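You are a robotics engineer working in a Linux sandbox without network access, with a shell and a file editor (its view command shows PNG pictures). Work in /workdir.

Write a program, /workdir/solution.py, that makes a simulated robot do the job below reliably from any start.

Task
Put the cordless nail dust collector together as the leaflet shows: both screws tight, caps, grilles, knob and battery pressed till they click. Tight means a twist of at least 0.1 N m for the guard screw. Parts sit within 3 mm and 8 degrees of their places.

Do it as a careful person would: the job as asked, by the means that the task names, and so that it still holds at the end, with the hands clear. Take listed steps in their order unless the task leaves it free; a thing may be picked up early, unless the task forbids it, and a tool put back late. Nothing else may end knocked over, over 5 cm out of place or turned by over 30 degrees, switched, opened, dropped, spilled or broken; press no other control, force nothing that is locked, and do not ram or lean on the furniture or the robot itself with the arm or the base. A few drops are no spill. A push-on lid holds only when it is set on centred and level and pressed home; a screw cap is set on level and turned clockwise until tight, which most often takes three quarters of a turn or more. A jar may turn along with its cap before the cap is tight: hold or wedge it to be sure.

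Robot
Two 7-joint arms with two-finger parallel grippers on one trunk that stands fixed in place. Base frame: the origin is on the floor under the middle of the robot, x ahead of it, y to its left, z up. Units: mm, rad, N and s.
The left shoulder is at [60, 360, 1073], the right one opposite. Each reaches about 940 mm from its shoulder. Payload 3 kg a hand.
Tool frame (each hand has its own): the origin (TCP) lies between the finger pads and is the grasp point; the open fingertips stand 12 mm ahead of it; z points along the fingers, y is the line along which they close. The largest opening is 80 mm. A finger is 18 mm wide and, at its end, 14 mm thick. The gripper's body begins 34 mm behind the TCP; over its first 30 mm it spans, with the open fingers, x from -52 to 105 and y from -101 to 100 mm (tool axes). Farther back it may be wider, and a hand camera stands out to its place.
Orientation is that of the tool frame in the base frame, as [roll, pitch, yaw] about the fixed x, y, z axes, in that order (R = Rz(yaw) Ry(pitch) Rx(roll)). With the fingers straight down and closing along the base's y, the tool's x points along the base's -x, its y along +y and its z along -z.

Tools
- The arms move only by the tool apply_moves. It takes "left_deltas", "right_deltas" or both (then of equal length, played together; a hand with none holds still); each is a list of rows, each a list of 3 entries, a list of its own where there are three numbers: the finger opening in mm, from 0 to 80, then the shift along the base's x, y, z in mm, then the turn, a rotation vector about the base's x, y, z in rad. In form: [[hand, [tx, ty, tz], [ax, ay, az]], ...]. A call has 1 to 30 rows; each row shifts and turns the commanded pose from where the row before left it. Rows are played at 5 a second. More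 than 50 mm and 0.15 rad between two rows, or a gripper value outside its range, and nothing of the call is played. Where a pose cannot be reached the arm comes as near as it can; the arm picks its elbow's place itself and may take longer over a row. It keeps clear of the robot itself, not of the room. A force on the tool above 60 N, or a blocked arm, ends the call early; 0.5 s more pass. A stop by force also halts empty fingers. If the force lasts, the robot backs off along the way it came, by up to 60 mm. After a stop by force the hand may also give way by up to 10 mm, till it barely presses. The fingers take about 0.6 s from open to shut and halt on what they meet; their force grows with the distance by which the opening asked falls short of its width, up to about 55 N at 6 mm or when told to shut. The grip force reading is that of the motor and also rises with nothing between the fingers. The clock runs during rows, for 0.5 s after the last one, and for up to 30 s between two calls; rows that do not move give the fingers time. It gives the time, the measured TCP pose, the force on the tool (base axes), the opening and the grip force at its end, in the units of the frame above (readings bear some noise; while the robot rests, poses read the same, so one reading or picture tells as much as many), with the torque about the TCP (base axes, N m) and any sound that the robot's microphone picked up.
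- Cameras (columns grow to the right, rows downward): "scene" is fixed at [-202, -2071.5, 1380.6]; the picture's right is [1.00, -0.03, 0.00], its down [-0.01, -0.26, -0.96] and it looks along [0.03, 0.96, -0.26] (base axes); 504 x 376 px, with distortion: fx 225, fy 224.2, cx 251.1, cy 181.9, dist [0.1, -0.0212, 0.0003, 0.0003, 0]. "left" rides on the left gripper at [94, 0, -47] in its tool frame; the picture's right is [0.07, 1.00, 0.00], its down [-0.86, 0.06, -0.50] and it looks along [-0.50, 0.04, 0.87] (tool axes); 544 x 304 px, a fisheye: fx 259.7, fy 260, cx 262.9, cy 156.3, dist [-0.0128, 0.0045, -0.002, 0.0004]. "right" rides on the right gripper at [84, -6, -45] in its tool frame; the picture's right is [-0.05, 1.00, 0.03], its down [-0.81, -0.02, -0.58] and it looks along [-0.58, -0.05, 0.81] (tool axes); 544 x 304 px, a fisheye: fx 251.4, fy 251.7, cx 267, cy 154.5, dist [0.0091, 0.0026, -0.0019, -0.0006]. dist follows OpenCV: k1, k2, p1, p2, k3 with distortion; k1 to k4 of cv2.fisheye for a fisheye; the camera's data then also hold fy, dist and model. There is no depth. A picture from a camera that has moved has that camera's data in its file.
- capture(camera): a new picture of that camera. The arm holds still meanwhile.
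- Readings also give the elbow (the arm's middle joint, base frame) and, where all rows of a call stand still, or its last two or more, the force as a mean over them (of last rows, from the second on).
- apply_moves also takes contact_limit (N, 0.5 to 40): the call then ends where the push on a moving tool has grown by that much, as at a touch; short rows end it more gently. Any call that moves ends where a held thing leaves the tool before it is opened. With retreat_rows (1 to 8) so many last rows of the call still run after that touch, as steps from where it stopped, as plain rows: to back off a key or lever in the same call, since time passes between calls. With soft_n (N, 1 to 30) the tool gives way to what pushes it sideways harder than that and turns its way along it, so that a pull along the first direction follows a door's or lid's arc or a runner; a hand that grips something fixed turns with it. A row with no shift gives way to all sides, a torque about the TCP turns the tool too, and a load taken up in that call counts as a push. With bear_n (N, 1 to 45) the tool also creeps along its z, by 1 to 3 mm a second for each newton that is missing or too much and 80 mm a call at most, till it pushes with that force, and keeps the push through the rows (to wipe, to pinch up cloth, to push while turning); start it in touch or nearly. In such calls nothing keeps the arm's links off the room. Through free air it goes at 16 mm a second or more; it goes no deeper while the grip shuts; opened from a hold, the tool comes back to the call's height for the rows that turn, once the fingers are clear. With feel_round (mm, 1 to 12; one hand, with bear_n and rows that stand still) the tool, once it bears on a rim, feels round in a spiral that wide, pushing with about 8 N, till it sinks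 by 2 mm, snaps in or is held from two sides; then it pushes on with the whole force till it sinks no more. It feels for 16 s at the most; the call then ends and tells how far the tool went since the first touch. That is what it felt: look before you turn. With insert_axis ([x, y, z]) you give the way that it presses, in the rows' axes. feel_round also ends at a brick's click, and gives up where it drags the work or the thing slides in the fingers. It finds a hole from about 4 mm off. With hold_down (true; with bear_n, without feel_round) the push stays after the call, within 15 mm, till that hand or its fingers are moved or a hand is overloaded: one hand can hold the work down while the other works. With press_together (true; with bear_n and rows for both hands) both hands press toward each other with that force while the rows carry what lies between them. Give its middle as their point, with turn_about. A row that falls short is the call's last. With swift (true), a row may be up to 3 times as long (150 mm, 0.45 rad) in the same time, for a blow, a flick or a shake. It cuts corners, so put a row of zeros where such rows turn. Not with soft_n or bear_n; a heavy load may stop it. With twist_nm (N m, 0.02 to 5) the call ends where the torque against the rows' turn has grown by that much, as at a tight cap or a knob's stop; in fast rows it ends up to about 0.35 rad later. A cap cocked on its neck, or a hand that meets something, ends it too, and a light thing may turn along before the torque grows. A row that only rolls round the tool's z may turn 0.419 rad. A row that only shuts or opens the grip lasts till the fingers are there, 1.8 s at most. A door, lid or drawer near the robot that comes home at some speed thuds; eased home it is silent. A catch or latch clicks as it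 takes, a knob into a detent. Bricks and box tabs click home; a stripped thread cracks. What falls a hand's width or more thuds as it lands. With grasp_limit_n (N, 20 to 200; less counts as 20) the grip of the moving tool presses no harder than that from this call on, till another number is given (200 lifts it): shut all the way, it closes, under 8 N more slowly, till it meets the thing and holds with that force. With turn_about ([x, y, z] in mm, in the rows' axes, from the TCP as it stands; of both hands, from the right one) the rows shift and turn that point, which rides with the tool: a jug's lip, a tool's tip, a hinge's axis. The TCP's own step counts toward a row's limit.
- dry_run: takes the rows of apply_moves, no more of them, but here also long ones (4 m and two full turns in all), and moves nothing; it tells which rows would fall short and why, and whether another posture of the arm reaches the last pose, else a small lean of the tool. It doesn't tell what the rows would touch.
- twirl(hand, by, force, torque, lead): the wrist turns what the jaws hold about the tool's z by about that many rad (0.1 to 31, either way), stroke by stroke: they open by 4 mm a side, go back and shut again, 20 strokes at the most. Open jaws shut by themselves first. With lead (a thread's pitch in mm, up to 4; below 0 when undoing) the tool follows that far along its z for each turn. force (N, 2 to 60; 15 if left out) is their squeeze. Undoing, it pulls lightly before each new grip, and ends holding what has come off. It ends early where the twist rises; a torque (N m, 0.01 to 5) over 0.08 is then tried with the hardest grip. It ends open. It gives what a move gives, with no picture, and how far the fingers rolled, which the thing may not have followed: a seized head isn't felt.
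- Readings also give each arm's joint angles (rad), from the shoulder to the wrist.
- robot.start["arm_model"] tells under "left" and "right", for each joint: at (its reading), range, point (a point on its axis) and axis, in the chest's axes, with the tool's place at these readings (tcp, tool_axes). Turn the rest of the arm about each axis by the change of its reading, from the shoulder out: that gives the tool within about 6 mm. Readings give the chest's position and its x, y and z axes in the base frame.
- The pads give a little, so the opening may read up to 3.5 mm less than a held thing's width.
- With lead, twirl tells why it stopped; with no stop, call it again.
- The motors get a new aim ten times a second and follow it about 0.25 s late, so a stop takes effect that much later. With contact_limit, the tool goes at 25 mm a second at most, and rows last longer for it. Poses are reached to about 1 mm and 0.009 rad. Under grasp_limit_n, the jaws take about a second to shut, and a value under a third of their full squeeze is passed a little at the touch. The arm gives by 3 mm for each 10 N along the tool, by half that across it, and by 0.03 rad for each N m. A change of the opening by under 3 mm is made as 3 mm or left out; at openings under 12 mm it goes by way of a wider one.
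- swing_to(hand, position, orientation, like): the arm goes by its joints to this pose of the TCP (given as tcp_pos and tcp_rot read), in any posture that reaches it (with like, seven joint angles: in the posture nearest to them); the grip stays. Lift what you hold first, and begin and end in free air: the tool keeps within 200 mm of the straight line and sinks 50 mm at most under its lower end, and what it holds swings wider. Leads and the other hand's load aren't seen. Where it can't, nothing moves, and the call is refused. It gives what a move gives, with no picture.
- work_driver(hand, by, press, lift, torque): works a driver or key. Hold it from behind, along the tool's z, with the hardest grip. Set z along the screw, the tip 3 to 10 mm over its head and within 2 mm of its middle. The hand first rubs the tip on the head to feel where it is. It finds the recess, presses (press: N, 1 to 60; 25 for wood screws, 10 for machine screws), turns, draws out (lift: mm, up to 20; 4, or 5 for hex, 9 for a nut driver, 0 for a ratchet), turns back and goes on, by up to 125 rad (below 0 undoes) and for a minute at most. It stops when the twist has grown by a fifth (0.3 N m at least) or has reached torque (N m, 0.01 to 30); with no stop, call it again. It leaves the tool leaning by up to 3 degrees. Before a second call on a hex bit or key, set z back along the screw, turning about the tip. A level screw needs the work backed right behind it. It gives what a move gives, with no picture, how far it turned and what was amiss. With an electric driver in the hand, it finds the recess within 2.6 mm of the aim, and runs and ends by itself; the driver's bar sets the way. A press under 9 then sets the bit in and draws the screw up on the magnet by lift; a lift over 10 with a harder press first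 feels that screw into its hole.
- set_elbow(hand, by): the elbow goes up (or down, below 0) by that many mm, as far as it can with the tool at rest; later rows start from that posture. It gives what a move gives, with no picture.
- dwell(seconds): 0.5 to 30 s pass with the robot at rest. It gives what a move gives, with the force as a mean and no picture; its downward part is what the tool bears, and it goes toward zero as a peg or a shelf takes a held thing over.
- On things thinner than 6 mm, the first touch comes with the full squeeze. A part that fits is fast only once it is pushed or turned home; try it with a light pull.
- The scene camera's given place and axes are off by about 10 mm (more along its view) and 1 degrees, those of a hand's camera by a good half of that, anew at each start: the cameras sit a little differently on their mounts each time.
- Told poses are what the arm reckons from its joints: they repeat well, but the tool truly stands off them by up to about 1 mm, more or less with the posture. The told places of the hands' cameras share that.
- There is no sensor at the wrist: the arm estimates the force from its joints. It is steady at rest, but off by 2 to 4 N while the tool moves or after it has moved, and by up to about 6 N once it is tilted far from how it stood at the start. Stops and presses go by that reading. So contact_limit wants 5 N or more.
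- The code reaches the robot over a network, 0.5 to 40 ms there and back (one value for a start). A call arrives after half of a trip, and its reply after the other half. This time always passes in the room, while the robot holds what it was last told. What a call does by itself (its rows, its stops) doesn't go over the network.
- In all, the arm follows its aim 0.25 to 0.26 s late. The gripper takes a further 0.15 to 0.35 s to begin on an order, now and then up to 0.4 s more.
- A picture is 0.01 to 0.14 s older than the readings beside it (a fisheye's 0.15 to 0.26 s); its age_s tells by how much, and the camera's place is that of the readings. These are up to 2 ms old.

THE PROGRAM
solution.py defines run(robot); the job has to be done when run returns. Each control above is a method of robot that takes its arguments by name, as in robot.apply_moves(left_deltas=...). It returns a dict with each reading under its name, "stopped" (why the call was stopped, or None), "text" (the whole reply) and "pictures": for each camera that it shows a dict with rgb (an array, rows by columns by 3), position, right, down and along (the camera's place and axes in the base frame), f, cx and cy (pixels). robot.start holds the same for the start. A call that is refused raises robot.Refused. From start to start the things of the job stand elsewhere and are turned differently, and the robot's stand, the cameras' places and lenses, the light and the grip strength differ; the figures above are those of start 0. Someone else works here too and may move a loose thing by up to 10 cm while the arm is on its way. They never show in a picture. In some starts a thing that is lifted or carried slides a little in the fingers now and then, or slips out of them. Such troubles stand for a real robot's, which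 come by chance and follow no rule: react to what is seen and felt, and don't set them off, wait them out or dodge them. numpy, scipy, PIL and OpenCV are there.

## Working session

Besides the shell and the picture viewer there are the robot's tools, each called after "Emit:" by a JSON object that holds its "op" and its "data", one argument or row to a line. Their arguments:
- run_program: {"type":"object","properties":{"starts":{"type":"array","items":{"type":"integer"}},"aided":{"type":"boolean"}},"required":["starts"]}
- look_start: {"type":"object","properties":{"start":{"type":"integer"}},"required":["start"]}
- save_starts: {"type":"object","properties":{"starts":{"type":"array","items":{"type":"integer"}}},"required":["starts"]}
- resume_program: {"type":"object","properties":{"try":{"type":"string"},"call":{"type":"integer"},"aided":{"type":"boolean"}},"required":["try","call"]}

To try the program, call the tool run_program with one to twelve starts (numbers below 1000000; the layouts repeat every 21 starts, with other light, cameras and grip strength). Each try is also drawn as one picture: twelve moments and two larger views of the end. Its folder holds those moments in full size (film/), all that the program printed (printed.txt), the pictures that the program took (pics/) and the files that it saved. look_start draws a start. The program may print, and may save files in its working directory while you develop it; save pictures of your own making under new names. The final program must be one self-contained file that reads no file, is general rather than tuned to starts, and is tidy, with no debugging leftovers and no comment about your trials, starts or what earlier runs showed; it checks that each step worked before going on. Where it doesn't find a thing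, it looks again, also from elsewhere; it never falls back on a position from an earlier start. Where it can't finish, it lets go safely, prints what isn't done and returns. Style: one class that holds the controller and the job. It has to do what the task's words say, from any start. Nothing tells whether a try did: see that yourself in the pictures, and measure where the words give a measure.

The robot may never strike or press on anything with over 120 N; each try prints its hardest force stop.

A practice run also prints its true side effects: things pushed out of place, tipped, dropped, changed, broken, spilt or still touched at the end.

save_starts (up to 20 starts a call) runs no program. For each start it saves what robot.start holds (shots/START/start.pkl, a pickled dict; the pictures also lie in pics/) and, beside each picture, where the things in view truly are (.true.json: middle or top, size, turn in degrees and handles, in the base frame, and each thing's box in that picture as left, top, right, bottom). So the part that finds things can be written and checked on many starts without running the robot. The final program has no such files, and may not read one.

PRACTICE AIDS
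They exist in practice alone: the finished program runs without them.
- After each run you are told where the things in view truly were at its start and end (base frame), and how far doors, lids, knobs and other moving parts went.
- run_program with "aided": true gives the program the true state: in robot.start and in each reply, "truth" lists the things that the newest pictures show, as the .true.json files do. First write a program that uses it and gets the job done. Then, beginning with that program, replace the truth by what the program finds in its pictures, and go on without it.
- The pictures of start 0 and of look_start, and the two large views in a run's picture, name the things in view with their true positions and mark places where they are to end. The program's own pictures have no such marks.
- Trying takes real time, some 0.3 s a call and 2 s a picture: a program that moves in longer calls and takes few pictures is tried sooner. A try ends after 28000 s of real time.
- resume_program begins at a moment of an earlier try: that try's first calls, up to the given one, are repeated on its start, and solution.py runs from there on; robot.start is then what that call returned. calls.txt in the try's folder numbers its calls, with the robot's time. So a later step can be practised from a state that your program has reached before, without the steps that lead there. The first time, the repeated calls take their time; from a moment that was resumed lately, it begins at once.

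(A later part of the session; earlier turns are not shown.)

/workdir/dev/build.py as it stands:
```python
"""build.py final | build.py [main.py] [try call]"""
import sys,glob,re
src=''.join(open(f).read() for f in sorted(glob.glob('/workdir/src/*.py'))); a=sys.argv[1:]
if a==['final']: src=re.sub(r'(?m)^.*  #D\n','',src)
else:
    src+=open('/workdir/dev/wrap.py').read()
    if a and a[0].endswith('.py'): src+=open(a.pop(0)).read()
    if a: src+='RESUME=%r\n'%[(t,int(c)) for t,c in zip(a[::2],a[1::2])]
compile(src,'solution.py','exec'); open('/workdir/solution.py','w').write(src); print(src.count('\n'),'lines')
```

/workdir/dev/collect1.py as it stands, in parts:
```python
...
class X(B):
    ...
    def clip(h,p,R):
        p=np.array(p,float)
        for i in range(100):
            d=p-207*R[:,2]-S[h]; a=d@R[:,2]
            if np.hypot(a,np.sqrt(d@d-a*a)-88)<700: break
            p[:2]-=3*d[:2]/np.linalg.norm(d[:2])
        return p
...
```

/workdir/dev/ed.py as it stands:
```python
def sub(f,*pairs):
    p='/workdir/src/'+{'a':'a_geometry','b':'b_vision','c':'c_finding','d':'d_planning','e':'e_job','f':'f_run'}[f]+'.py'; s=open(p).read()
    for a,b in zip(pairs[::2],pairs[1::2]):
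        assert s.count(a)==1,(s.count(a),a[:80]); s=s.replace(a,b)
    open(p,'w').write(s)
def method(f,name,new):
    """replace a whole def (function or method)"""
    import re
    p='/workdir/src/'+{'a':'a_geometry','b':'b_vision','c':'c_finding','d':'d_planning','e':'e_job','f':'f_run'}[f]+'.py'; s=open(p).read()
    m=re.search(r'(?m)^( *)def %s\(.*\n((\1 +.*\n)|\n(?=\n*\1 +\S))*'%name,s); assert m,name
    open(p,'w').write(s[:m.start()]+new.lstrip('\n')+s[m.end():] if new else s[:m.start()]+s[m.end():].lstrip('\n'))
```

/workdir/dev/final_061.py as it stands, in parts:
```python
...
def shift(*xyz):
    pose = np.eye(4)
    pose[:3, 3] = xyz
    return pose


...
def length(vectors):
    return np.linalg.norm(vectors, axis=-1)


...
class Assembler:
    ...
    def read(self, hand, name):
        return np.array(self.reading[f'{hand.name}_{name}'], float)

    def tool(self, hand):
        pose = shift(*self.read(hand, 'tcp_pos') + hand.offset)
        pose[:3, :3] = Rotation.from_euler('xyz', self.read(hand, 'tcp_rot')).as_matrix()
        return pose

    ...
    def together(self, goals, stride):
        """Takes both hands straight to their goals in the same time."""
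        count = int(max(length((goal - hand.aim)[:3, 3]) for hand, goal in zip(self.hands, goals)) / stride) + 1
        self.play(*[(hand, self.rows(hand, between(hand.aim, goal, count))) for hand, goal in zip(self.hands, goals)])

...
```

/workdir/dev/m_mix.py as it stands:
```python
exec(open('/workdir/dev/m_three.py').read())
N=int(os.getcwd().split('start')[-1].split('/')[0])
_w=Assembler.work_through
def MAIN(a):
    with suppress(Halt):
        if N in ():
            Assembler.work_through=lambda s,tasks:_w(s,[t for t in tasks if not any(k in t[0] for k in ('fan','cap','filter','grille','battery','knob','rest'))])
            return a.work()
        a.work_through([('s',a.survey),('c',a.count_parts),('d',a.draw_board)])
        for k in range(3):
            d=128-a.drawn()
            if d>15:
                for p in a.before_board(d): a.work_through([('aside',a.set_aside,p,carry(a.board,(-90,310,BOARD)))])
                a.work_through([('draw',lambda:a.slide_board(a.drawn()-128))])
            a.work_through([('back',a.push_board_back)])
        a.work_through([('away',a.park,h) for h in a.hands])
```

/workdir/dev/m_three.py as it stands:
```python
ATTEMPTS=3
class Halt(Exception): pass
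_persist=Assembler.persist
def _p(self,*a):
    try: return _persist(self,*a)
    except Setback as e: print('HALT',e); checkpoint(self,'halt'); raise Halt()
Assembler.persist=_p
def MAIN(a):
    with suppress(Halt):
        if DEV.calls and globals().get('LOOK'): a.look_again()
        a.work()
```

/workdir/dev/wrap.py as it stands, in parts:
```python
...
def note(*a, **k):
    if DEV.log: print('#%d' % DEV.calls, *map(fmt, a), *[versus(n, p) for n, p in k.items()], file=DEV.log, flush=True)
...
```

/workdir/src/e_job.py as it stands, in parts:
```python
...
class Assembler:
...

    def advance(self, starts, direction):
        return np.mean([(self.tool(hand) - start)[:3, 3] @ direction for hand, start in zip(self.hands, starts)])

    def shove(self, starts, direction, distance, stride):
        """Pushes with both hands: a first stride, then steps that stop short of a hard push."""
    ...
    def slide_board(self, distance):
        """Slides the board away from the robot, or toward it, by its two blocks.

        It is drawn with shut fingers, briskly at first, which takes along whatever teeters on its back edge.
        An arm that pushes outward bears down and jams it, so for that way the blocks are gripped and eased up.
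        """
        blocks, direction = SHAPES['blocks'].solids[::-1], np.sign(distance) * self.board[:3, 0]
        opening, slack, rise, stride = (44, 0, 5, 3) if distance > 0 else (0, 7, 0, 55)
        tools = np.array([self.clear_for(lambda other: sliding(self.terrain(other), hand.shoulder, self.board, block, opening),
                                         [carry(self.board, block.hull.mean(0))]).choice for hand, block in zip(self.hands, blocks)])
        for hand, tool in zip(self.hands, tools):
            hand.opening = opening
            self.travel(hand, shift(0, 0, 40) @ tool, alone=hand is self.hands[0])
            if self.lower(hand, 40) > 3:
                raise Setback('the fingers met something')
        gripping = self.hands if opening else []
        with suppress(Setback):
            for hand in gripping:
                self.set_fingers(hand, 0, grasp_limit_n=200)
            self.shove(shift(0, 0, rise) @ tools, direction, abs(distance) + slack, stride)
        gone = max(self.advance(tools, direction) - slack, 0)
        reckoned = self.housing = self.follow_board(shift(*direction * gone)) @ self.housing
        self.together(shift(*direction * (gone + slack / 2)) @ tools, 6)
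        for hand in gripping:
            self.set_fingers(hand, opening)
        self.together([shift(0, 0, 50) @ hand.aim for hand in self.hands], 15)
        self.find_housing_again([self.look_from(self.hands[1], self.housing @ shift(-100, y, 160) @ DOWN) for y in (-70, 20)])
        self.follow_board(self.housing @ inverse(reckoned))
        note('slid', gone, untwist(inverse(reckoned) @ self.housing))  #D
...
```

```bash
cd /workdir && grep -E "shove|slid|SETB|passed its|draw" runs/064_start52/log.txt | cut -c1-170 | tail -n +17; for s in 83 28 49; do echo == $s; grep -E "shove|slid|SETB|passed its|draw" runs/064_start$s/log.txt | cut -c1-170 | tail -12; done
```

```text
#80 slid 60.80 [2.  0.3 0.  0.  0.  0.1]
#88 shove [-0.2 -4.5] [-5. -1. -8.] 28.1 [-0.5 -4.3] [ -6.   1. -10.] 23.9
#89 shove [-0.1 -4.5] [-22.   0.  -3.] 28.1 [-0.5 -4.3] [-25.  -1.  -3.] 23.9
#90 shove [ 0.  -4.6] [-37.   1.  -2.] 28.1 [-0.4 -4.4] [-40.  -1.   1.] 24.2
#91 shove [ 8.8 -4.6] [-22.  -1.   1.] 28.1 [ 6.7 -4.6] [-32.  -2.   0.] 24.2
#92 shove [10.6 -4.6] [-26.   2.  -6.] 28.1 [ 8.1 -4.5] [-41.  -1.   2.] 24.2
#93 shove [10.7 -4.7] [-33.   2.  -3.] 28.1 [ 8.2 -4.5] [-45.  -1.   1.] 24.2
#94 shove [10.8 -4.7] [-39.   3.   0.] 28.1 [ 8.3 -4.6] [-50.  -1.   2.] 24.2
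#95 shove [10.8 -4.7] [-38.   2.   0.] 28.1 [ 8.4 -4.6] [-52.  -1.   3.] 24.4
#96 shove [10.9 -4.7] [-41.   2.   1.] 28.1 [ 8.5 -4.6] [-52.  -1.   3.] 24.4
#97 shove [11.  -4.7] [-40.   2.   2.] 28.1 [ 8.6 -4.6] [-53.  -1.   5.] 24.4
#106 slid 9.82 [ 0.1  0.2  0.   0.   0.  -0.3]
#106 SETBACK the board does not slide
#144 shove [ 0.6 -5. ] [-2. -1. -9.] 28.1 [-0.1 -4.9] [ -8.  -1. -11.] 23.9
#145 shove [ 0.6 -4.9] [-21.   0.  -3.] 28.1 [ 0.  -4.9] [-26.  -3.  -3.] 23.9
#146 shove [ 0.8 -5. ] [-36.   2.  -3.] 28.1 [ 0.1 -5. ] [-43.  -3.   0.] 24.2
#147 shove [ 8.7 -4.8] [-21.  -1. -11.] 28.1 [ 8. -5.] [-27.  -1.  -2.] 23.9
#148 shove [ 8.8 -4.9] [-34.   1.  -7.] 28.1 [ 8.1 -5. ] [-41.  -1.   0.] 24.2
#149 shove [18.1 -4.7] [-17.  -0.  -7.] 28.1 [16.6 -5.1] [-26.   0.  -4.] 24.2
#150 shove [18.2 -4.7] [-30.   2.  -2.] 28.1 [16.6 -5.2] [-41.  -1.  -3.] 24.2
#151 shove [26.1 -4.9] [-17.   1.  -4.] 28.1 [23.8 -4.9] [-20.  -0.  -7.] 24.2
#152 shove [26.2 -4.9] [-32.   2.  -6.] 28.1 [23.9 -4.9] [-48.  -2.   3.] 24.2
#153 shove [26.3 -4.9] [-35.   2.  -5.] 28.1 [24. -5.] [-50.  -2.   4.] 24.2
#154 shove [26.4 -4.9] [-35.   3.  -4.] 28.1 [24.1 -5. ] [-50.  -2.   4.] 24.2
#155 shove [35.2 -5. ] [-10.  -3. -14.] 28.1 [32.8 -5. ] [-28.   0.  -2.] 24.2
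#156 shove [35.3 -5. ] [-28.   1.  -1.] 28.1 [32.8 -5. ] [-44.  -3.   0.] 24.2
#157 shove [35.3 -5. ] [-33.   1.  -3.] 28.1 [32.9 -5.1] [-50.  -3.   2.] 24.2
#158 shove [35.4 -5. ] [-36.   2.   0.] 28.1 [33.  -5.1] [-51.  -2.   1.] 24.2
#159 shove [40.7 -5.1] [-17.  -1.  -7.] 28.1 [39.3 -5.2] [-30.   0.   2.] 24.2
#160 shove [44.7 -5. ] [-25.   1.  -6.] 28.1 [42.6 -5. ] [-39.  -2.   1.] 24.2
#161 shove [44.8 -5. ] [-34.   3.  -2.] 28.1 [42.7 -5. ] [-45.  -2.   0.] 24.2
#162 shove [44.9 -5. ] [-39.   4.  -1.] 28.1 [42.8 -5.1] [-51.  -4.   2.] 24.2
#163 shove [53.6 -5. ] [-15.  -1. -10.] 28.1 [50.8 -5.2] [-32.  -2.  -1.] 24.2
#164 shove [53.7 -5. ] [-25.  -1.  -7.] 28.1 [50.9 -5.2] [-45.  -2.   1.] 24.2
#165 shove [53.8 -5. ] [-31.   1.  -4.] 28.1 [50.9 -5.3] [-48.  -2.   1.] 24.2
#166 shove [53.9 -5. ] [-34.   2.  -0.] 28.1 [51.  -5.3] [-52.  -4.   3.] 24.2
#167 shove [54.  -5.1] [-35.   2.  -3.] 28.1 [51.1 -5.3] [-52.  -4.   4.] 24.2
#168 shove [54.  -5.1] [-36.   3.   0.] 28.1 [51.2 -5.4] [-55.  -4.   4.] 24.2
#177 slid 52.65 [-0.2 -0.2 -0.   0.   0.  -0.3]
#177 SETBACK the board does not slide
#215 shove [ 0.  -5.1] [-7.  2. -8.] 28.1 [-0.1 -4.6] [-7.  1. -9.] 23.9
#216 shove [ 0.1 -5.1] [-22.   2.  -2.] 28.1 [-0.  -4.6] [-27.  -1.  -4.] 23.9
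#217 shove [ 0.2 -5.2] [-38.   4.  -1.] 28.1 [ 0.1 -4.7] [-41.  -1.  -1.] 24.2
#218 shove [ 7.6 -5. ] [-22.   1.  -3.] 28.1 [ 7.  -4.7] [-29.  -3.  -3.] 24.2
#219 shove [ 7.7 -5.1] [-37.   3.   1.] 28.1 [ 7.1 -4.7] [-46.  -4.   0.] 24.2
#220 shove [ 7.8 -5.1] [-39.   2.   0.] 28.1 [ 7.2 -4.7] [-48.  -4.   0.] 24.2
#221 shove [15.7 -5.2] [-21.   1.  -5.] 28.1 [15.1 -4.8] [-27.  -1.  -4.] 24.2
#222 shove [15.8 -5.2] [-38.   2.  -1.] 28.1 [15.2 -4.8] [-48.  -3.  -0.] 24.2
#223 shove [15.9 -5.3] [-41.   4.  -1.] 28.1 [15.3 -4.8] [-50.  -3.   0.] 24.2
#224 shove [24.3 -5.2] [-16.  -0.  -6.] 28.1 [23.5 -4.8] [-41.  -6.  11.] 24.2
#225 shove [24.4 -5.2] [-24.   2.  -2.] 28.1 [23.5 -4.8] [-36.  -2.  -1.] 23.9
#226 shove [24.5 -5.2] [-33.   3.  -1.] 28.1 [23.6 -4.8] [-46.  -2.   1.] 24.2
#227 shove [24.6 -5.3] [-39.   4.  -0.] 28.1 [23.7 -4.9] [-51.  -4.   2.] 24.2
#228 shove [24.6 -5.3] [-39.   4.  -1.] 28.1 [23.8 -4.9] [-51.  -4.   2.] 24.2
#229 shove [24.7 -5.3] [-41.   4.  -1.] 28.1 [23.9 -4.9] [-53.  -3.   2.] 24.2
#230 shove [24.8 -5.3] [-42.   5.   2.] 28.1 [24.  -4.9] [-53.  -4.   2.] 24.2
#239 slid 24.43 [ 0.  -0.1 -0.   0.   0.  -0.2]
#239 SETBACK the board does not slide
== 83
#145 shove [60.9 -4.5] [-9.  0. -4.] 27.9 [59.7 -5.1] [-17.  -2.  -7.] 23.9
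#146 shove [68.5 -4.5] [-7. -2. -6.] 27.9 [67.4 -5.1] [-14.  -1.  -6.] 23.9
#147 shove [75.4 -4.4] [-9.  0. -6.] 27.9 [73.9 -5.1] [-16.  -0.  -6.] 23.9
#148 shove [82.  -4.5] [-11.   0.  -3.] 27.9 [81.6 -4.9] [-14.  -2.  -6.] 23.9
#149 shove [88.8 -4.3] [-10.   0.  -3.] 27.9 [88.3 -4.9] [-14.  -2.  -6.] 23.9
#150 shove [96.  -4.6] [-12.   0.  -5.] 27.9 [95.6 -5. ] [-15.  -2.  -7.] 23.9
#151 shove [102.6  -4.3] [-9. -1. -6.] 27.9 [102.4  -4.9] [-15.  -1.  -7.] 23.9
#152 shove [109.9  -4.4] [-10.  -2.  -4.] 27.9 [109.1  -4.9] [-15.   0.  -6.] 23.9
#153 shove [116.5  -4.3] [-12.  -0.  -5.] 27.9 [116.2  -4.8] [-15.   0.  -5.] 23.9
#154 shove [123.6  -4.3] [-10.  -2.  -5.] 27.9 [123.3  -5. ] [-16.  -0.  -6.] 23.9
#155 shove [129.   -4.5] [-11.   0.  -5.] 27.9 [128.5  -4.9] [-16.  -1.  -6.] 23.9
#164 slid 129.04 [0.5 0.  0.  0.  0.  0. ]
== 28
#121 shove [87.1 -4.9] [-33.   5.  -1.] 28.0 [86.2 -5.5] [-39.  -0.   2.] 24.0
#122 shove [95.1 -4.9] [-20.   1.  -2.] 28.0 [95.2 -5.7] [-24.   1.  -2.] 24.0
#123 shove [95.1 -5. ] [-36.   4.  -0.] 28.0 [95.2 -5.7] [-40.  -1.   3.] 24.0
#124 shove [103.4  -5. ] [-19.   1.  -6.] 28.0 [103.2  -5.7] [-23.  -0.  -3.] 24.0
#125 shove [103.5  -5. ] [-37.   3.  -0.] 28.0 [103.3  -5.7] [-42.  -2.   1.] 24.0
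#126 shove [112.2  -5.2] [-22.   1.  -3.] 28.0 [112.2  -5.4] [-25.   0.  -2.] 24.0
#127 shove [112.2  -5.2] [-36.   3.   0.] 28.0 [112.2  -5.4] [-42.  -0.   3.] 24.0
#128 shove [112.3  -5.2] [-41.   3.   2.] 28.0 [112.4  -5.5] [-48.   0.   5.] 24.2
#129 shove [121.8  -4.9] [-21.   1.  -3.] 28.0 [122.1  -5.8] [-24.   0.  -4.] 24.0
#130 shove [121.9  -4.9] [-38.   4.  -1.] 28.0 [122.2  -5.7] [-38.  -0.   0.] 24.0
#131 shove [131.  -5.] [-23.   3.  -2.] 28.0 [130.1  -5.7] [-25.   0.  -2.] 24.0
#140 slid 130.55 [-0.1 -0.3  0.   0.   0.   0. ]
== 49
#110 shove [61.1 -4.6] [-11.  -1.  -8.] 28.1 [60.1 -4.8] [-14.  -1.  -6.] 23.9
#111 shove [68.3 -4.6] [-10.  -2.  -9.] 27.9 [68.5 -4.6] [-12.  -0.  -6.] 23.9
#112 shove [74.5 -4.4] [-14.  -1.  -5.] 28.1 [74.1 -4.6] [-13.   0.  -4.] 23.9
#113 shove [81.4 -4.6] [-12.  -2.  -5.] 28.1 [82.4 -4.8] [-14.  -0.  -8.] 23.9
#114 shove [87.8 -4.2] [-15.   1.  -5.] 28.1 [88.1 -4.6] [-18.   2.  -6.] 23.9
#115 shove [95.1 -4.2] [-14.   0.  -6.] 28.1 [95.2 -4.5] [-17.   1.  -8.] 23.9
#116 shove [102.4  -4.2] [-15.   0.  -6.] 28.1 [102.6  -4.5] [-12.   1.  -8.] 23.9
#117 shove [110.1  -4.2] [-12.  -2.  -6.] 28.1 [109.7  -4.5] [-13.  -1.  -7.] 23.9
#118 shove [116.   -4.3] [-13.   0.  -5.] 28.1 [116.9  -4.4] [-14.  -1.  -8.] 23.9
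#119 shove [122.8  -4.4] [-15.  -1.  -4.] 27.9 [123.4  -4.5] [-18.  -0.  -7.] 23.9
#120 shove [130.3  -4.1] [-12.  -1.  -5.] 28.1 [130.5  -4.4] [-17.  -3.  -5.] 23.9
#129 slid 130.40 [ 1.1 -0.2  0.   0.   0.   0. ]
```

```bash
cd /workdir && cat > /tmp/e3.py <<'EOF'
exec(open('/workdir/dev/ed.py').read())
method('e','advance','''
    def moved_from(self, starts):
        return np.array([(self.tool(hand) - start)[:3, 3] for hand, start in zip(self.hands, starts)])
''')
method('e','shove','''
    def shove(self, starts, direction, distance, stride, ease):
        """Pushes with both hands: a first stride, then steps that stop short of a hard push.

        The hands aim upward by ease at most, so that they bear the load but hardly raise it.
        """
        aimed, moved, pushes, rises = 0, np.zeros((2, 3)), [0], ease / 4
        while (left := distance - np.mean(moved @ direction)) > 1 and min(pushes[-4:]) < 48 and aimed < distance + 30:
            aimed, rises = aimed + min(stride, left + 2), np.clip(rises + 3 - 1.5 * moved[:, 2], 0, ease)
            self.together([shift(*aimed * direction + rise * Z) @ start for rise, start in zip(rises, starts)], 12)
            pushes.append(max(length(self.read(hand, 'ft_force') - hand.unloaded) for hand in self.hands))
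            moved, stride = self.moved_from(starts), min((54 - pushes[-1]) / 5, 7)
            note('shove', rises, *[x for hand, start in zip(self.hands, starts) for x in ((self.tool(hand) - start)[[0, 2], 3], (self.read(hand, 'ft_force') - hand.unloaded).round(), self.read(hand, 'width'))])  #D
            if self.reading['stopped']:
                break
''')
sub('e','opening, slack, rise, stride = (44, 0, 5, 3) if distance > 0 else (0, 7, 0, 55)','opening, slack, stride, ease = (44, 0, 3, 16) if distance > 0 else (0, 7, 55, 0)',
 'self.shove(shift(0, 0, rise) @ tools, direction, abs(distance) + slack, stride)','self.shove(tools, direction, abs(distance) + slack, stride, ease)',
 'gone = max(self.advance(tools, direction) - slack, 0)','gone = max(np.mean(self.moved_from(tools) @ direction) - slack, 0)')
EOF
python3 /tmp/e3.py && python3 dev/build.py dev/m_mix.py; python3 --version; grep -c ":=" dev/final_061.py
```

```text
2185 lines
Python 3.13.15
0
```

Emit:
{"op": "run_program", "data": {
  "starts": [83,28,52,49],
  "aided": true
}}

```text
start 83: the program ran to its end; ended at 379 s after 168 calls; force stops 0; side effects: none; picture: runs/065_start83/film.png
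truly, at the start (base frame, mm): fan guard middle [846.0, 268.0, 749.0], turned -95.0 degrees; fan wheel middle [721.0, 360.0, 746.0], turned 143.0 degrees; filter cartridge middle [861.0, -244.0, 747.0], turned -84.0 degrees; fan wheel middle [672.0, 190.0, 746.0], turned 52.0 degrees; filter cartridge middle [847.0, -346.0, 747.0], turned 42.0 degrees; wrist rest middle [609.0, 49.0, 754.0], turned 86.0 degrees; hub cap middle [560.0, 42.0, 730.0], turned -137.0 degrees; filter grille middle [832.0, -479.0, 743.0], turned 142.0 degrees; hub cap middle [531.0, 248.0, 730.0], turned 80.0 degrees; guard screw middle [551.0, -28.0, 729.0], turned -169.0 degrees; filter grille middle [728.0, -453.0, 743.0], turned 162.0 degrees; speed knob middle [876.0, -120.0, 745.0], turned -24.0 degrees; battery pack middle [736.0, -344.0, 747.0], turned -78.0 degrees; dust collector housing middle [746.0, -53.0, 764.0], turned -87.0 degrees; dust collector board middle [741.0, -53.0, 739.0], turned -87.0 degrees; cross screwdriver middle [642.0, -349.0, 752.0], turned -87.0 degrees
truly, at the end (base frame, mm): fan guard middle [847.0, 270.0, 749.0], turned -95.0 degrees; fan wheel middle [723.0, 361.0, 746.0], turned 144.0 degrees; filter cartridge middle [864.0, -242.0, 747.0], turned -84.0 degrees; fan wheel middle [673.0, 190.0, 746.0], turned 52.0 degrees; filter cartridge middle [851.0, -345.0, 747.0], turned 43.0 degrees; wrist rest middle [611.0, 50.0, 754.0], turned 87.0 degrees; hub cap middle [689.0, -386.0, 742.0], turned 18.0 degrees; filter grille middle [837.0, -477.0, 743.0], turned 142.0 degrees; hub cap middle [632.0, -465.0, 745.0], turned 159.0 degrees; guard screw middle [782.0, 340.0, 741.0], turned 42.0 degrees; filter grille middle [732.0, -452.0, 743.0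], turned 162.0 degrees; speed knob middle [878.0, -119.0, 745.0], turned -24.0 degrees; battery pack middle [740.0, -343.0, 747.0], turned -77.0 degrees; dust collector housing middle [748.0, -52.0, 764.0], turned -87.0 degrees; dust collector board middle [742.0, -52.0, 739.0], turned -87.0 degrees; cross screwdriver middle [645.0, -349.0, 752.0], turned -86.0 degrees
sim 379 real 761 cpu 107 calls 168 rss 329

start 28: the program ran to its end; ended at 309 s after 144 calls; force stops 0; side effects: none; picture: runs/065_start28/film.png
truly, at the start (base frame, mm): fan guard middle [829.0, 283.0, 742.0], turned 128.0 degrees; fan wheel middle [688.0, 317.0, 739.0], turned -173.0 degrees; filter cartridge middle [838.0, -253.0, 740.0], turned -109.0 degrees; fan wheel middle [707.0, 224.0, 739.0], turned 7.0 degrees; filter cartridge middle [812.0, -385.0, 740.0], turned -34.0 degrees; wrist rest middle [552.0, 250.0, 741.0], turned 102.0 degrees; hub cap middle [599.0, -27.0, 735.0], turned -106.0 degrees; guard screw middle [587.0, -90.0, 734.0], turned 50.0 degrees; filter grille middle [813.0, -481.0, 735.0], turned -85.0 degrees; hub cap middle [702.0, 88.0, 735.0], turned 120.0 degrees; filter grille middle [692.0, -457.0, 735.0], turned -8.0 degrees; speed knob middle [641.0, -392.0, 738.0], turned 106.0 degrees; battery pack middle [584.0, -210.0, 740.0], turned -180.0 degrees; cross screwdriver middle [602.0, -369.0, 745.0], turned -90.0 degrees; dust collector housing middle [723.0, -80.0, 756.0], turned -90.0 degrees; dust collector board middle [718.0, -80.0, 732.0], turned -90.0 degrees
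truly, at the end (base frame, mm): fan guard middle [824.0, 285.0, 742.0], turned 129.0 degrees; fan wheel middle [685.0, 318.0, 739.0], turned -173.0 degrees; filter cartridge middle [839.0, -251.0, 740.0], turned -108.0 degrees; fan wheel middle [705.0, 224.0, 739.0], turned 7.0 degrees; filter cartridge middle [815.0, -383.0, 740.0], turned -34.0 degrees; wrist rest middle [782.0, 140.0, 745.0], turned -1.0 degrees; hub cap middle [598.0, -27.0, 735.0], turned -105.0 degrees; guard screw middle [586.0, -90.0, 734.0], turned 50.0 degrees; filter grille middle [817.0, -479.0, 735.0], turned -84.0 degrees; hub cap middle [701.0, 89.0, 735.0], turned 120.0 degrees; filter grille middle [696.0, -456.0, 735.0], turned -7.0 degrees; speed knob middle [644.0, -392.0, 738.0], turned 107.0 degrees; battery pack middle [584.0, -211.0, 740.0], turned -179.0 degrees; dust collector housing middle [722.0, -79.0, 756.0], turned -90.0 degrees; dust collector board middle [717.0, -79.0, 732.0], turned -90.0 degrees; cross screwdriver middle [604.0, -369.0, 745.0], turned -89.0 degrees
sim 309 real 734 cpu 105 calls 144 rss 328

start 52: the program ran to its end; ended at 255 s after 119 calls; force stops 0; side effects: none; picture: runs/065_start52/film.png
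truly, at the start (base frame, mm): fan guard middle [864.0, 234.0, 748.0], turned -2.0 degrees; fan wheel middle [589.0, 34.0, 745.0], turned -23.0 degrees; filter cartridge middle [838.0, -265.0, 745.0], turned -94.0 degrees; fan wheel middle [567.0, 305.0, 745.0], turned 55.0 degrees; filter cartridge middle [689.0, -484.0, 745.0], turned -94.0 degrees; wrist rest middle [691.0, 294.0, 753.0], turned 52.0 degrees; hub cap middle [617.0, 124.0, 741.0], turned 72.0 degrees; filter grille middle [871.0, -483.0, 741.0], turned 105.0 degrees; hub cap middle [767.0, 87.0, 741.0], turned -16.0 degrees; guard screw middle [601.0, -121.0, 740.0], turned -59.0 degrees; filter grille middle [581.0, -184.0, 741.0], turned -81.0 degrees; speed knob middle [740.0, -288.0, 744.0], turned 114.0 degrees; battery pack middle [691.0, -383.0, 746.0], turned 0.0 degrees; dust collector housing middle [744.0, -89.0, 762.0], turned -88.0 degrees; dust collector board middle [739.0, -89.0, 738.0], turned -88.0 degrees; cross screwdriver middle [633.0, -382.0, 751.0], turned -88.0 degrees
truly, at the end (base frame, mm): fan guard middle [865.0, 233.0, 748.0], turned -2.0 degrees; fan wheel middle [591.0, 36.0, 745.0], turned -24.0 degrees; filter cartridge middle [837.0, -266.0, 745.0], turned -94.0 degrees; fan wheel middle [575.0, 308.0, 745.0], turned 54.0 degrees; filter cartridge middle [688.0, -484.0, 745.0], turned -94.0 degrees; wrist rest middle [702.0, 290.0, 751.0], turned 50.0 degrees; hub cap middle [621.0, 126.0, 741.0], turned 71.0 degrees; filter grille middle [869.0, -483.0, 741.0], turned 105.0 degrees; hub cap middle [770.0, 87.0, 741.0], turned -17.0 degrees; guard screw middle [600.0, -121.0, 740.0], turned -100.0 degrees; filter grille middle [580.0, -182.0, 741.0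], turned -82.0 degrees; speed knob middle [738.0, -288.0, 744.0], turned 114.0 degrees; battery pack middle [689.0, -382.0, 746.0], turned -1.0 degrees; dust collector housing middle [744.0, -89.0, 762.0], turned -89.0 degrees; dust collector board middle [738.0, -89.0, 738.0], turned -89.0 degrees; cross screwdriver middle [629.0, -381.0, 751.0], turned -88.0 degrees
sim 255 real 581 cpu 96 calls 119 rss 316

start 49: the program ran to its end; ended at 294 s after 131 calls; force stops 0; side effects: none; picture: runs/065_start49/film.png
truly, at the start (base frame, mm): fan guard middle [829.0, 283.0, 742.0], turned 128.0 degrees; fan wheel middle [688.0, 317.0, 739.0], turned -173.0 degrees; filter cartridge middle [838.0, -253.0, 740.0], turned -109.0 degrees; fan wheel middle [707.0, 224.0, 739.0], turned 7.0 degrees; filter cartridge middle [812.0, -385.0, 740.0], turned -34.0 degrees; wrist rest middle [552.0, 250.0, 741.0], turned 101.0 degrees; hub cap middle [599.0, -27.0, 735.0], turned -106.0 degrees; guard screw middle [588.0, -90.0, 734.0], turned 50.0 degrees; filter grille middle [813.0, -481.0, 735.0], turned -85.0 degrees; hub cap middle [702.0, 88.0, 735.0], turned 120.0 degrees; filter grille middle [692.0, -457.0, 735.0], turned -8.0 degrees; speed knob middle [641.0, -392.0, 738.0], turned 106.0 degrees; battery pack middle [584.0, -210.0, 740.0], turned -180.0 degrees; cross screwdriver middle [602.0, -369.0, 745.0], turned -90.0 degrees; dust collector housing middle [723.0, -80.0, 756.0], turned -90.0 degrees; dust collector board middle [718.0, -80.0, 732.0], turned -90.0 degrees
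truly, at the end (base frame, mm): fan guard middle [826.0, 287.0, 742.0], turned 129.0 degrees; fan wheel middle [686.0, 320.0, 739.0], turned -173.0 degrees; filter cartridge middle [842.0, -249.0, 740.0], turned -108.0 degrees; fan wheel middle [706.0, 226.0, 739.0], turned 8.0 degrees; filter cartridge middle [819.0, -381.0, 740.0], turned -34.0 degrees; wrist rest middle [783.0, 138.0, 746.0], turned -179.0 degrees; hub cap middle [600.0, -26.0, 735.0], turned -105.0 degrees; guard screw middle [590.0, -89.0, 734.0], turned 51.0 degrees; filter grille middle [821.0, -477.0, 735.0], turned -84.0 degrees; hub cap middle [702.0, 90.0, 735.0], turned 120.0 degrees; filter grille middle [700.0, -454.0, 735.0], turned -7.0 degrees; speed knob middle [647.0, -391.0, 738.0], turned 107.0 degrees; battery pack middle [588.0, -210.0, 740.0], turned -179.0 degrees; dust collector housing middle [725.0, -77.0, 756.0], turned -89.0 degrees; dust collector board middle [719.0, -77.0, 732.0], turned -89.0 degrees; cross screwdriver middle [608.0, -368.0, 745.0], turned -89.0 degrees
sim 294 real 630 cpu 99 calls 131 rss 323
```

```bash
cd /workdir && grep -E "shove|slid|SETB|passed its|draw" runs/065_start52/log.txt | cut -c1-170 | tail -n +17; for s in 83 28 49; do echo == $s; grep -E "shove|slid|SETB|passed its|draw" runs/065_start$s/log.txt | cut -c1-170 | tail -7; done; tail -14 runs/065_start52/log.txt | cut -c1-200
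```

```text
#87 shove [ 9.5 10.1] [4.  1.5] [-10.   2. -16.] 28.1 [2.6 0.8] [-13.   3. -17.] 23.9
#88 shove [10.2 11.8] [11.5  2.3] [-10.   2. -14.] 28.1 [10.5  1.1] [-12.   2. -19.] 23.9
#89 shove [ 9.8 13.1] [15.2  2.3] [-16.  -3.  -9.] 28.1 [17.3  1.5] [ -9.  -1. -23.] 23.9
#90 shove [ 9.3 13.8] [23.  3.] [-13.   2. -12.] 28.1 [24.3  1.8] [ -7.   1. -23.] 23.9
#91 shove [ 7.7 14. ] [27.7  2.3] [-19.  -2.  -5.] 28.1 [33.2  1.8] [  0.  -3. -32.] 23.9
#92 shove [ 7.3 14.2] [31.1  2.2] [-21.  -1.  -5.] 28.1 [37.7  2.8] [  2.  -2. -33.] 23.9
#93 shove [ 6.9 13. ] [34.4  1.5] [-21.  -2.  -5.] 28.1 [41.7  1.4] [  2.  -1. -33.] 23.9
#94 shove [ 7.7 13.8] [38.6  2. ] [-21.  -2.  -5.] 28.1 [46.1  1.9] [  0.  -2. -32.] 23.9
#95 shove [ 7.6 13.9] [42.9  2.7] [-24.   1.  -5.] 28.1 [50.8  2.5] [  3.  -1. -33.] 23.9
#96 shove [ 6.5 13.1] [47.9  1.1] [-22.   1.  -3.] 28.1 [55.7  1.7] [  4.  -0. -34.] 23.9
#97 shove [ 7.9 13.5] [51.7  2.5] [-22.  -0.  -4.] 28.1 [59.4  2.4] [  4.  -1. -33.] 23.9
#98 shove [ 7.1 12.8] [55.1  1.1] [-23.  -2.  -5.] 28.1 [64.   1.8] [  3.   0. -32.] 23.9
#99 shove [ 8.4 13. ] [61.   1.7] [-19.   2.  -6.] 28.1 [67.9  2.3] [  3.   1. -30.] 23.9
#100 shove [ 8.8 12.5] [64.6  2.1] [-20.  -3.  -7.] 28.1 [72.9  2.3] [  1.   2. -30.] 23.9
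#101 shove [ 8.6 12. ] [69.7  1.8] [-18.  -2. -10.] 28.1 [77.9  2.3] [ -1.   2. -28.] 23.9
#102 shove [ 8.9 11.5] [75.9  1.4] [-14.  -1. -11.] 28.1 [82.  2.] [ -3.   2. -25.] 23.9
#103 shove [ 9.8 11.4] [82.2  1.9] [-14.   1. -12.] 28.1 [87.3  2.5] [ -6.   5. -26.] 23.9
#104 shove [ 9.9 10.6] [86.5  2.1] [-15.   0.  -9.] 28.1 [93.   2.4] [ -7.   3. -25.] 23.9
#105 shove [9.7 9.9] [92.6  0.9] [-12.   1. -12.] 28.1 [97.6  1.8] [-10.   4. -22.] 23.9
#106 shove [11.3 10.1] [99.2  2.3] [-14.   1. -12.] 28.1 [104.5   2.9] [ -9.   3. -22.] 23.9
#107 shove [10.9  8.7] [105.3   1.7] [-10.   1. -16.] 28.1 [109.1   2.6] [-15.   5. -18.] 23.9
#108 shove [11.3  7.8] [111.8   1.4] [ -8.   0. -15.] 28.1 [113.9   2.3] [-17.   3. -17.] 23.9
#109 shove [12.1  7.2] [117.5   2.1] [ -8.   0. -19.] 28.1 [120.9   2.8] [-12.   4. -16.] 23.9
#110 shove [12.  6.] [125.1   1.2] [ -9.   3. -20.] 28.1 [125.9   1.8] [-19.   4. -10.] 23.9
#119 slid 125.55 [0.4 1.8 0.  0.  0.  0.1]
== 83
#154 shove [6.8 1.6] [100.2   1.7] [ -9.   0. -13.] 27.9 [100.8   2.1] [ -6.   2. -29.] 23.9
#155 shove [7.2 1.4] [104.7   1.5] [ -7.  -0. -11.] 27.9 [105.4   1.7] [ -6.   1. -28.] 23.9
#156 shove [7.9 1.8] [110.2   2.4] [ -6.   2. -14.] 27.9 [111.    2.8] [ -5.   2. -27.] 23.9
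#157 shove [7.2 0.5] [115.5   1.4] [ -5.  -0. -15.] 27.9 [116.3   1.9] [ -9.   1. -24.] 23.9
#158 shove [8.  0.6] [121.5   2. ] [ -3.   0. -14.] 27.9 [122.4   2.3] [ -7.   2. -25.] 23.9
#159 shove [8.  0.1] [126.3   1.6] [ -5.  -0. -16.] 27.9 [125.9   2.1] [-11.   1. -23.] 23.9
#168 slid 126.29 [0.8 0.1 0.  0.  0.  0.1]
== 28
#130 shove [11.4  0. ] [96.3  2. ] [-12.  -2. -16.] 28.0 [101.2   2.6] [ -7.   4. -26.] 24.0
#131 shove [11.4  0. ] [101.4   2. ] [-15.  -0. -15.] 28.0 [106.6   2.6] [ -5.   4. -26.] 24.0
#132 shove [11.4  0. ] [107.7   2. ] [-13.   1. -15.] 28.0 [111.8   2.7] [ -6.   5. -26.] 24.0
#133 shove [11.5  0. ] [113.   2.] [ -8.  -1. -14.] 28.0 [116.6   2.6] [-12.   5. -26.] 24.0
#134 shove [11.5  0. ] [118.2   1.9] [-10.  -2. -14.] 28.0 [122.1   2.6] [ -9.   3. -27.] 24.0
#135 shove [11.7  0. ] [123.2   2.1] [ -8.  -1. -14.] 28.0 [126.9   2.7] [ -9.   4. -28.] 24.0
#144 slid 125.03 [-0.   0.6  0.   0.   0.   0.5]
== 49
#117 shove [8.2 0.6] [98.4  1.8] [-10.  -1. -12.] 27.9 [101.4   2.4] [ -6.   3. -24.] 23.9
#118 shove [8.6 0. ] [104.8   1.7] [ -8.  -1. -14.] 27.9 [106.8   2.2] [ -9.   1. -21.] 23.9
#119 shove [9.1 0. ] [110.8   2.1] [-10.  -2. -13.] 28.1 [113.6   2.8] [ -7.  -0. -20.] 23.9
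#120 shove [9. 0.] [118.1   2. ] [ -7.  -2. -14.] 28.1 [120.    2.6] [-11.   4. -20.] 23.9
#121 shove [9.1 0. ] [124.3   1.9] [ -8.  -2. -13.] 27.9 [127.1   2.9] [ -6.   1. -21.] 23.9
#122 shove [9.3 0. ] [127.1   1.8] [ -8.  -1. -14.] 28.1 [129.5   2.6] [ -8.   1. -21.] 23.9
#131 slid 128.34 [0.6 0.8 0.  0.  0.  0.4]
  109 l n1 t237/549 [621.2 157.7 752.7] F [ -9.  -0. -19.] M0.20 w28.1/35 
#109 shove [12.1  7.2] [117.5   2.1] [ -8.   0. -19.] 28.1 [120.9   2.8] [-12.   4. -16.] 23.9
  110 l n1 t238/553 [628.8 159.3 751.8] F [ -9.   2. -20.] M-0.24 w28.1/35 
#110 shove [12.  6.] [125.1   1.2] [ -9.   3. -20.] 28.1 [125.9   1.8] [-19.   4. -10.] 23.9
  111 l n3 t239/559 [628.8 159.3 751.6] F [-9.  5.  2.] M-0.10 w28.1/34 
  112 l n2 t241/568 [628.8 159.3 751.8] F [-1.  1.  1.] M-0.30 w43.9/0 
  113 r n2 t243/571 [ 702.8 -319.4  752.3] F [ 2. -1.  2.] M-0.10 w43.9/0 
  114 l n4 t244/572 [628.9 157.3 800. ] F [-2.  0.  0.] M-0.47 w43.9/0 
  115 l n17 t248/575 [ 599.4  520.8 1010.7] F [-1. -0. -1.] M-0.20 w43.9/0 
  116 r n17 t253/578 [ 644.9 -163.3  937. ] F [-0.  0. -0.] M-0.21 w80.0/0 
  118 r n7 t255/580 [643.6 -73.2 937.2] F [ 1. -1.  1.] M0.03 w80.0/0 
#119 housing 5 0.87 [ 0.4  1.8 -0.1 -0.  -0.   0.1] housing@[744. -90. 762.] err[-0.1 -0.8 -0.2] t0/0
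#119 slid 125.55 [0.4 1.8 0.  0.  0.  0.1]
#119 ===== away
```

```bash
cd /workdir && cp -r src /tmp/src_lift && cat > /tmp/e4.py <<'EOF'
exec(open('/workdir/dev/ed.py').read())
method('e','moved_from','''
    def advance(self, starts, direction):
        return np.mean([(self.tool(hand) - start)[:3, 3] @ direction for hand, start in zip(self.hands, starts)])
''')
method('e','shove','''
    def shove(self, starts, direction, distance, stride, ease):
        """Pushes with both hands: a first stride, then steps that stop short of a hard push.

        The harder a hand has to push, the more it aims upward, by ease at most.
        """
        aimed, gone, pushes = 0, 0, [np.zeros(2)]
        while gone < distance - 1 and np.max(pushes[-4:], 1).min() < 48 and aimed < distance + 30:
            aimed += min(stride, distance + 2 - gone)
            rises = np.minimum(4.5 + pushes[-1] / 4, ease).clip(0)
            self.together([shift(*aimed * direction + rise * Z) @ start for rise, start in zip(rises, starts)], 12)
            pushes.append(np.array([(hand.unloaded - self.read(hand, 'ft_force')) @ direction for hand in self.hands]))
            gone, stride = self.advance(starts, direction), min((53 - pushes[-1].max()) / 5, 7)
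            note('shove', rises, *[x for hand, start in zip(self.hands, starts) for x in ((self.tool(hand) - start)[[0, 2], 3], (self.read(hand, 'ft_force') - hand.unloaded).round(), self.read(hand, 'width'))])  #D
            if self.reading['stopped']:
                break
''')
sub('e','(44, 0, 3, 16) if','(44, 0, 3, 12) if',
 'gone = max(np.mean(self.moved_from(tools) @ direction) - slack, 0)','gone = max(self.advance(tools, direction) - slack, 0)')
EOF
python3 /tmp/e4.py && python3 dev/build.py dev/m_mix.py
```

```text
2186 lines
```

Emit:
{"op": "run_program", "data": {
  "starts": [83,28,52,49],
  "aided": true
}}

```text
start 83: the program ran to its end; ended at 370 s after 165 calls; force stops 0; side effects: none; picture: runs/066_start83/film.png
truly, at the start (base frame, mm): fan guard middle [846.0, 268.0, 749.0], turned -95.0 degrees; fan wheel middle [721.0, 360.0, 746.0], turned 143.0 degrees; filter cartridge middle [861.0, -244.0, 747.0], turned -84.0 degrees; fan wheel middle [672.0, 190.0, 746.0], turned 52.0 degrees; filter cartridge middle [847.0, -346.0, 747.0], turned 42.0 degrees; wrist rest middle [609.0, 49.0, 754.0], turned 86.0 degrees; hub cap middle [560.0, 42.0, 730.0], turned -137.0 degrees; filter grille middle [832.0, -479.0, 743.0], turned 142.0 degrees; hub cap middle [531.0, 248.0, 730.0], turned 80.0 degrees; guard screw middle [551.0, -28.0, 729.0], turned -169.0 degrees; filter grille middle [728.0, -453.0, 743.0], turned 162.0 degrees; speed knob middle [876.0, -120.0, 745.0], turned -24.0 degrees; battery pack middle [736.0, -344.0, 747.0], turned -78.0 degrees; dust collector housing middle [746.0, -53.0, 764.0], turned -87.0 degrees; dust collector board middle [741.0, -53.0, 739.0], turned -87.0 degrees; cross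 screwdriver middle [642.0, -349.0, 752.0], turned -87.0 degrees
truly, at the end (base frame, mm): fan guard middle [848.0, 270.0, 749.0], turned -95.0 degrees; fan wheel middle [724.0, 361.0, 746.0], turned 143.0 degrees; filter cartridge middle [864.0, -242.0, 747.0], turned -84.0 degrees; fan wheel middle [674.0, 191.0, 746.0], turned 52.0 degrees; filter cartridge middle [852.0, -344.0, 747.0], turned 43.0 degrees; wrist rest middle [611.0, 51.0, 754.0], turned 86.0 degrees; hub cap middle [690.0, -383.0, 742.0], turned 16.0 degrees; filter grille middle [839.0, -476.0, 743.0], turned 142.0 degrees; hub cap middle [639.0, -467.0, 745.0], turned 157.0 degrees; guard screw middle [787.0, 340.0, 741.0], turned 39.0 degrees; filter grille middle [734.0, -451.0, 743.0], turned 162.0 degrees; speed knob middle [878.0, -118.0, 745.0], turned -24.0 degrees; battery pack middle [740.0, -342.0, 747.0], turned -77.0 degrees; dust collector housing middle [748.0, -51.0, 764.0], turned -87.0 degrees; dust collector board middle [742.0, -52.0, 739.0], turned -87.0 degrees; cross screwdriver middle [645.0, -348.0, 752.0], turned -86.0 degrees
sim 370 real 654 cpu 101 calls 165 rss 337

start 28: the program ran to its end; ended at 292 s after 128 calls; force stops 0; side effects: none; picture: runs/066_start28/film.png
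truly, at the start (base frame, mm): fan guard middle [829.0, 283.0, 742.0], turned 128.0 degrees; fan wheel middle [688.0, 317.0, 739.0], turned -173.0 degrees; filter cartridge middle [838.0, -253.0, 740.0], turned -109.0 degrees; fan wheel middle [707.0, 224.0, 739.0], turned 7.0 degrees; filter cartridge middle [812.0, -385.0, 740.0], turned -34.0 degrees; wrist rest middle [552.0, 250.0, 741.0], turned 102.0 degrees; hub cap middle [599.0, -27.0, 735.0], turned -106.0 degrees; guard screw middle [587.0, -90.0, 734.0], turned 50.0 degrees; filter grille middle [813.0, -481.0, 735.0], turned -85.0 degrees; hub cap middle [702.0, 88.0, 735.0], turned 120.0 degrees; filter grille middle [692.0, -457.0, 735.0], turned -8.0 degrees; speed knob middle [641.0, -392.0, 738.0], turned 106.0 degrees; battery pack middle [584.0, -210.0, 740.0], turned -180.0 degrees; cross screwdriver middle [602.0, -369.0, 745.0], turned -90.0 degrees; dust collector housing middle [723.0, -80.0, 756.0], turned -90.0 degrees; dust collector board middle [718.0, -80.0, 732.0], turned -90.0 degrees
truly, at the end (base frame, mm): fan guard middle [828.0, 285.0, 742.0], turned 128.0 degrees; fan wheel middle [686.0, 319.0, 739.0], turned -173.0 degrees; filter cartridge middle [839.0, -250.0, 740.0], turned -109.0 degrees; fan wheel middle [706.0, 225.0, 739.0], turned 7.0 degrees; filter cartridge middle [815.0, -383.0, 740.0], turned -34.0 degrees; wrist rest middle [784.0, 141.0, 745.0], turned -1.0 degrees; hub cap middle [598.0, -26.0, 735.0], turned -105.0 degrees; guard screw middle [586.0, -89.0, 734.0], turned 50.0 degrees; filter grille middle [817.0, -478.0, 735.0], turned -84.0 degrees; hub cap middle [701.0, 89.0, 735.0], turned 120.0 degrees; filter grille middle [696.0, -455.0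, 735.0], turned -7.0 degrees; speed knob middle [644.0, -391.0, 738.0], turned 107.0 degrees; battery pack middle [584.0, -210.0, 740.0], turned -179.0 degrees; dust collector housing middle [722.0, -78.0, 756.0], turned -90.0 degrees; dust collector board middle [717.0, -78.0, 732.0], turned -90.0 degrees; cross screwdriver middle [604.0, -368.0, 745.0], turned -89.0 degrees
sim 292 real 575 cpu 94 calls 128 rss 337

start 52: the program ran to its end; ended at 375 s after 163 calls; force stops 1, the hardest at 60 N; side effects: none; picture: runs/066_start52/film.png
truly, at the start (base frame, mm): fan guard middle [864.0, 234.0, 748.0], turned -2.0 degrees; fan wheel middle [589.0, 34.0, 745.0], turned -23.0 degrees; filter cartridge middle [838.0, -265.0, 745.0], turned -94.0 degrees; fan wheel middle [567.0, 305.0, 745.0], turned 55.0 degrees; filter cartridge middle [689.0, -484.0, 745.0], turned -94.0 degrees; wrist rest middle [691.0, 294.0, 753.0], turned 52.0 degrees; hub cap middle [617.0, 124.0, 741.0], turned 72.0 degrees; filter grille middle [871.0, -483.0, 741.0], turned 105.0 degrees; hub cap middle [767.0, 87.0, 741.0], turned -16.0 degrees; guard screw middle [601.0, -121.0, 740.0], turned -59.0 degrees; filter grille middle [581.0, -184.0, 741.0], turned -81.0 degrees; speed knob middle [740.0, -288.0, 744.0], turned 114.0 degrees; battery pack middle [691.0, -383.0, 746.0], turned 0.0 degrees; dust collector housing middle [744.0, -89.0, 762.0], turned -88.0 degrees; dust collector board middle [739.0, -89.0, 738.0], turned -88.0 degrees; cross screwdriver middle [633.0, -382.0, 751.0], turned -88.0 degrees
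truly, at the end (base frame, mm): fan guard middle [872.0, 232.0, 748.0], turned -3.0 degrees; fan wheel middle [594.0, 35.0, 745.0], turned -23.0 degrees; filter cartridge middle [842.0, -264.0, 745.0], turned -94.0 degrees; fan wheel middle [576.0, 307.0, 745.0], turned 54.0 degrees; filter cartridge middle [695.0, -484.0, 745.0], turned -94.0 degrees; wrist rest middle [704.0, 291.0, 751.0], turned 50.0 degrees; hub cap middle [623.0, 126.0, 741.0], turned 71.0 degrees; filter grille middle [875.0, -482.0, 741.0], turned 105.0 degrees; hub cap middle [773.0, 87.0, 741.0], turned -17.0 degrees; guard screw middle [605.0, -122.0, 740.0], turned -99.0 degrees; filter grille middle [585.0, -183.0, 741.0], turned -81.0 degrees; speed knob middle [744.0, -287.0, 744.0], turned 114.0 degrees; battery pack middle [695.0, -382.0, 746.0], turned 0.0 degrees; dust collector housing middle [747.0, -88.0, 762.0], turned -89.0 degrees; dust collector board middle [742.0, -89.0, 738.0], turned -89.0 degrees; cross screwdriver middle [635.0, -381.0, 751.0], turned -88.0 degrees
sim 375 real 645 cpu 145 calls 163 rss 327

start 49: the program ran to its end; ended at 284 s after 127 calls; force stops 0; side effects: none; picture: runs/066_start49/film.png
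truly, at the start (base frame, mm): fan guard middle [829.0, 283.0, 742.0], turned 128.0 degrees; fan wheel middle [688.0, 317.0, 739.0], turned -173.0 degrees; filter cartridge middle [838.0, -253.0, 740.0], turned -109.0 degrees; fan wheel middle [707.0, 224.0, 739.0], turned 7.0 degrees; filter cartridge middle [812.0, -385.0, 740.0], turned -34.0 degrees; wrist rest middle [552.0, 250.0, 741.0], turned 101.0 degrees; hub cap middle [599.0, -27.0, 735.0], turned -106.0 degrees; guard screw middle [588.0, -90.0, 734.0], turned 50.0 degrees; filter grille middle [813.0, -481.0, 735.0], turned -85.0 degrees; hub cap middle [702.0, 88.0, 735.0], turned 120.0 degrees; filter grille middle [692.0, -457.0, 735.0], turned -8.0 degrees; speed knob middle [641.0, -392.0, 738.0], turned 106.0 degrees; battery pack middle [584.0, -210.0, 740.0], turned -180.0 degrees; cross screwdriver middle [602.0, -369.0, 745.0], turned -90.0 degrees; dust collector housing middle [723.0, -80.0, 756.0], turned -90.0 degrees; dust collector board middle [718.0, -80.0, 732.0], turned -90.0 degrees
truly, at the end (base frame, mm): fan guard middle [829.0, 285.0, 742.0], turned 128.0 degrees; fan wheel middle [688.0, 319.0, 739.0], turned -173.0 degrees; filter cartridge middle [842.0, -250.0, 740.0], turned -108.0 degrees; fan wheel middle [708.0, 225.0, 739.0], turned 7.0 degrees; filter cartridge middle [818.0, -382.0, 740.0], turned -34.0 degrees; wrist rest middle [787.0, 132.0, 746.0], turned 165.0 degrees; hub cap middle [601.0, -26.0, 735.0], turned -105.0 degrees; guard screw middle [590.0, -89.0, 734.0], turned 51.0 degrees; filter grille middle [820.0, -478.0, 735.0], turned -84.0 degrees; hub cap middle [703.0, 90.0, 735.0], turned 120.0 degrees; filter grille middle [699.0, -455.0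, 735.0], turned -7.0 degrees; speed knob middle [647.0, -391.0, 738.0], turned 107.0 degrees; battery pack middle [588.0, -210.0, 740.0], turned -179.0 degrees; dust collector housing middle [725.0, -78.0, 756.0], turned -90.0 degrees; dust collector board middle [720.0, -78.0, 732.0], turned -90.0 degrees; cross screwdriver middle [607.0, -368.0, 745.0], turned -89.0 degrees
sim 284 real 569 cpu 92 calls 127 rss 323
```

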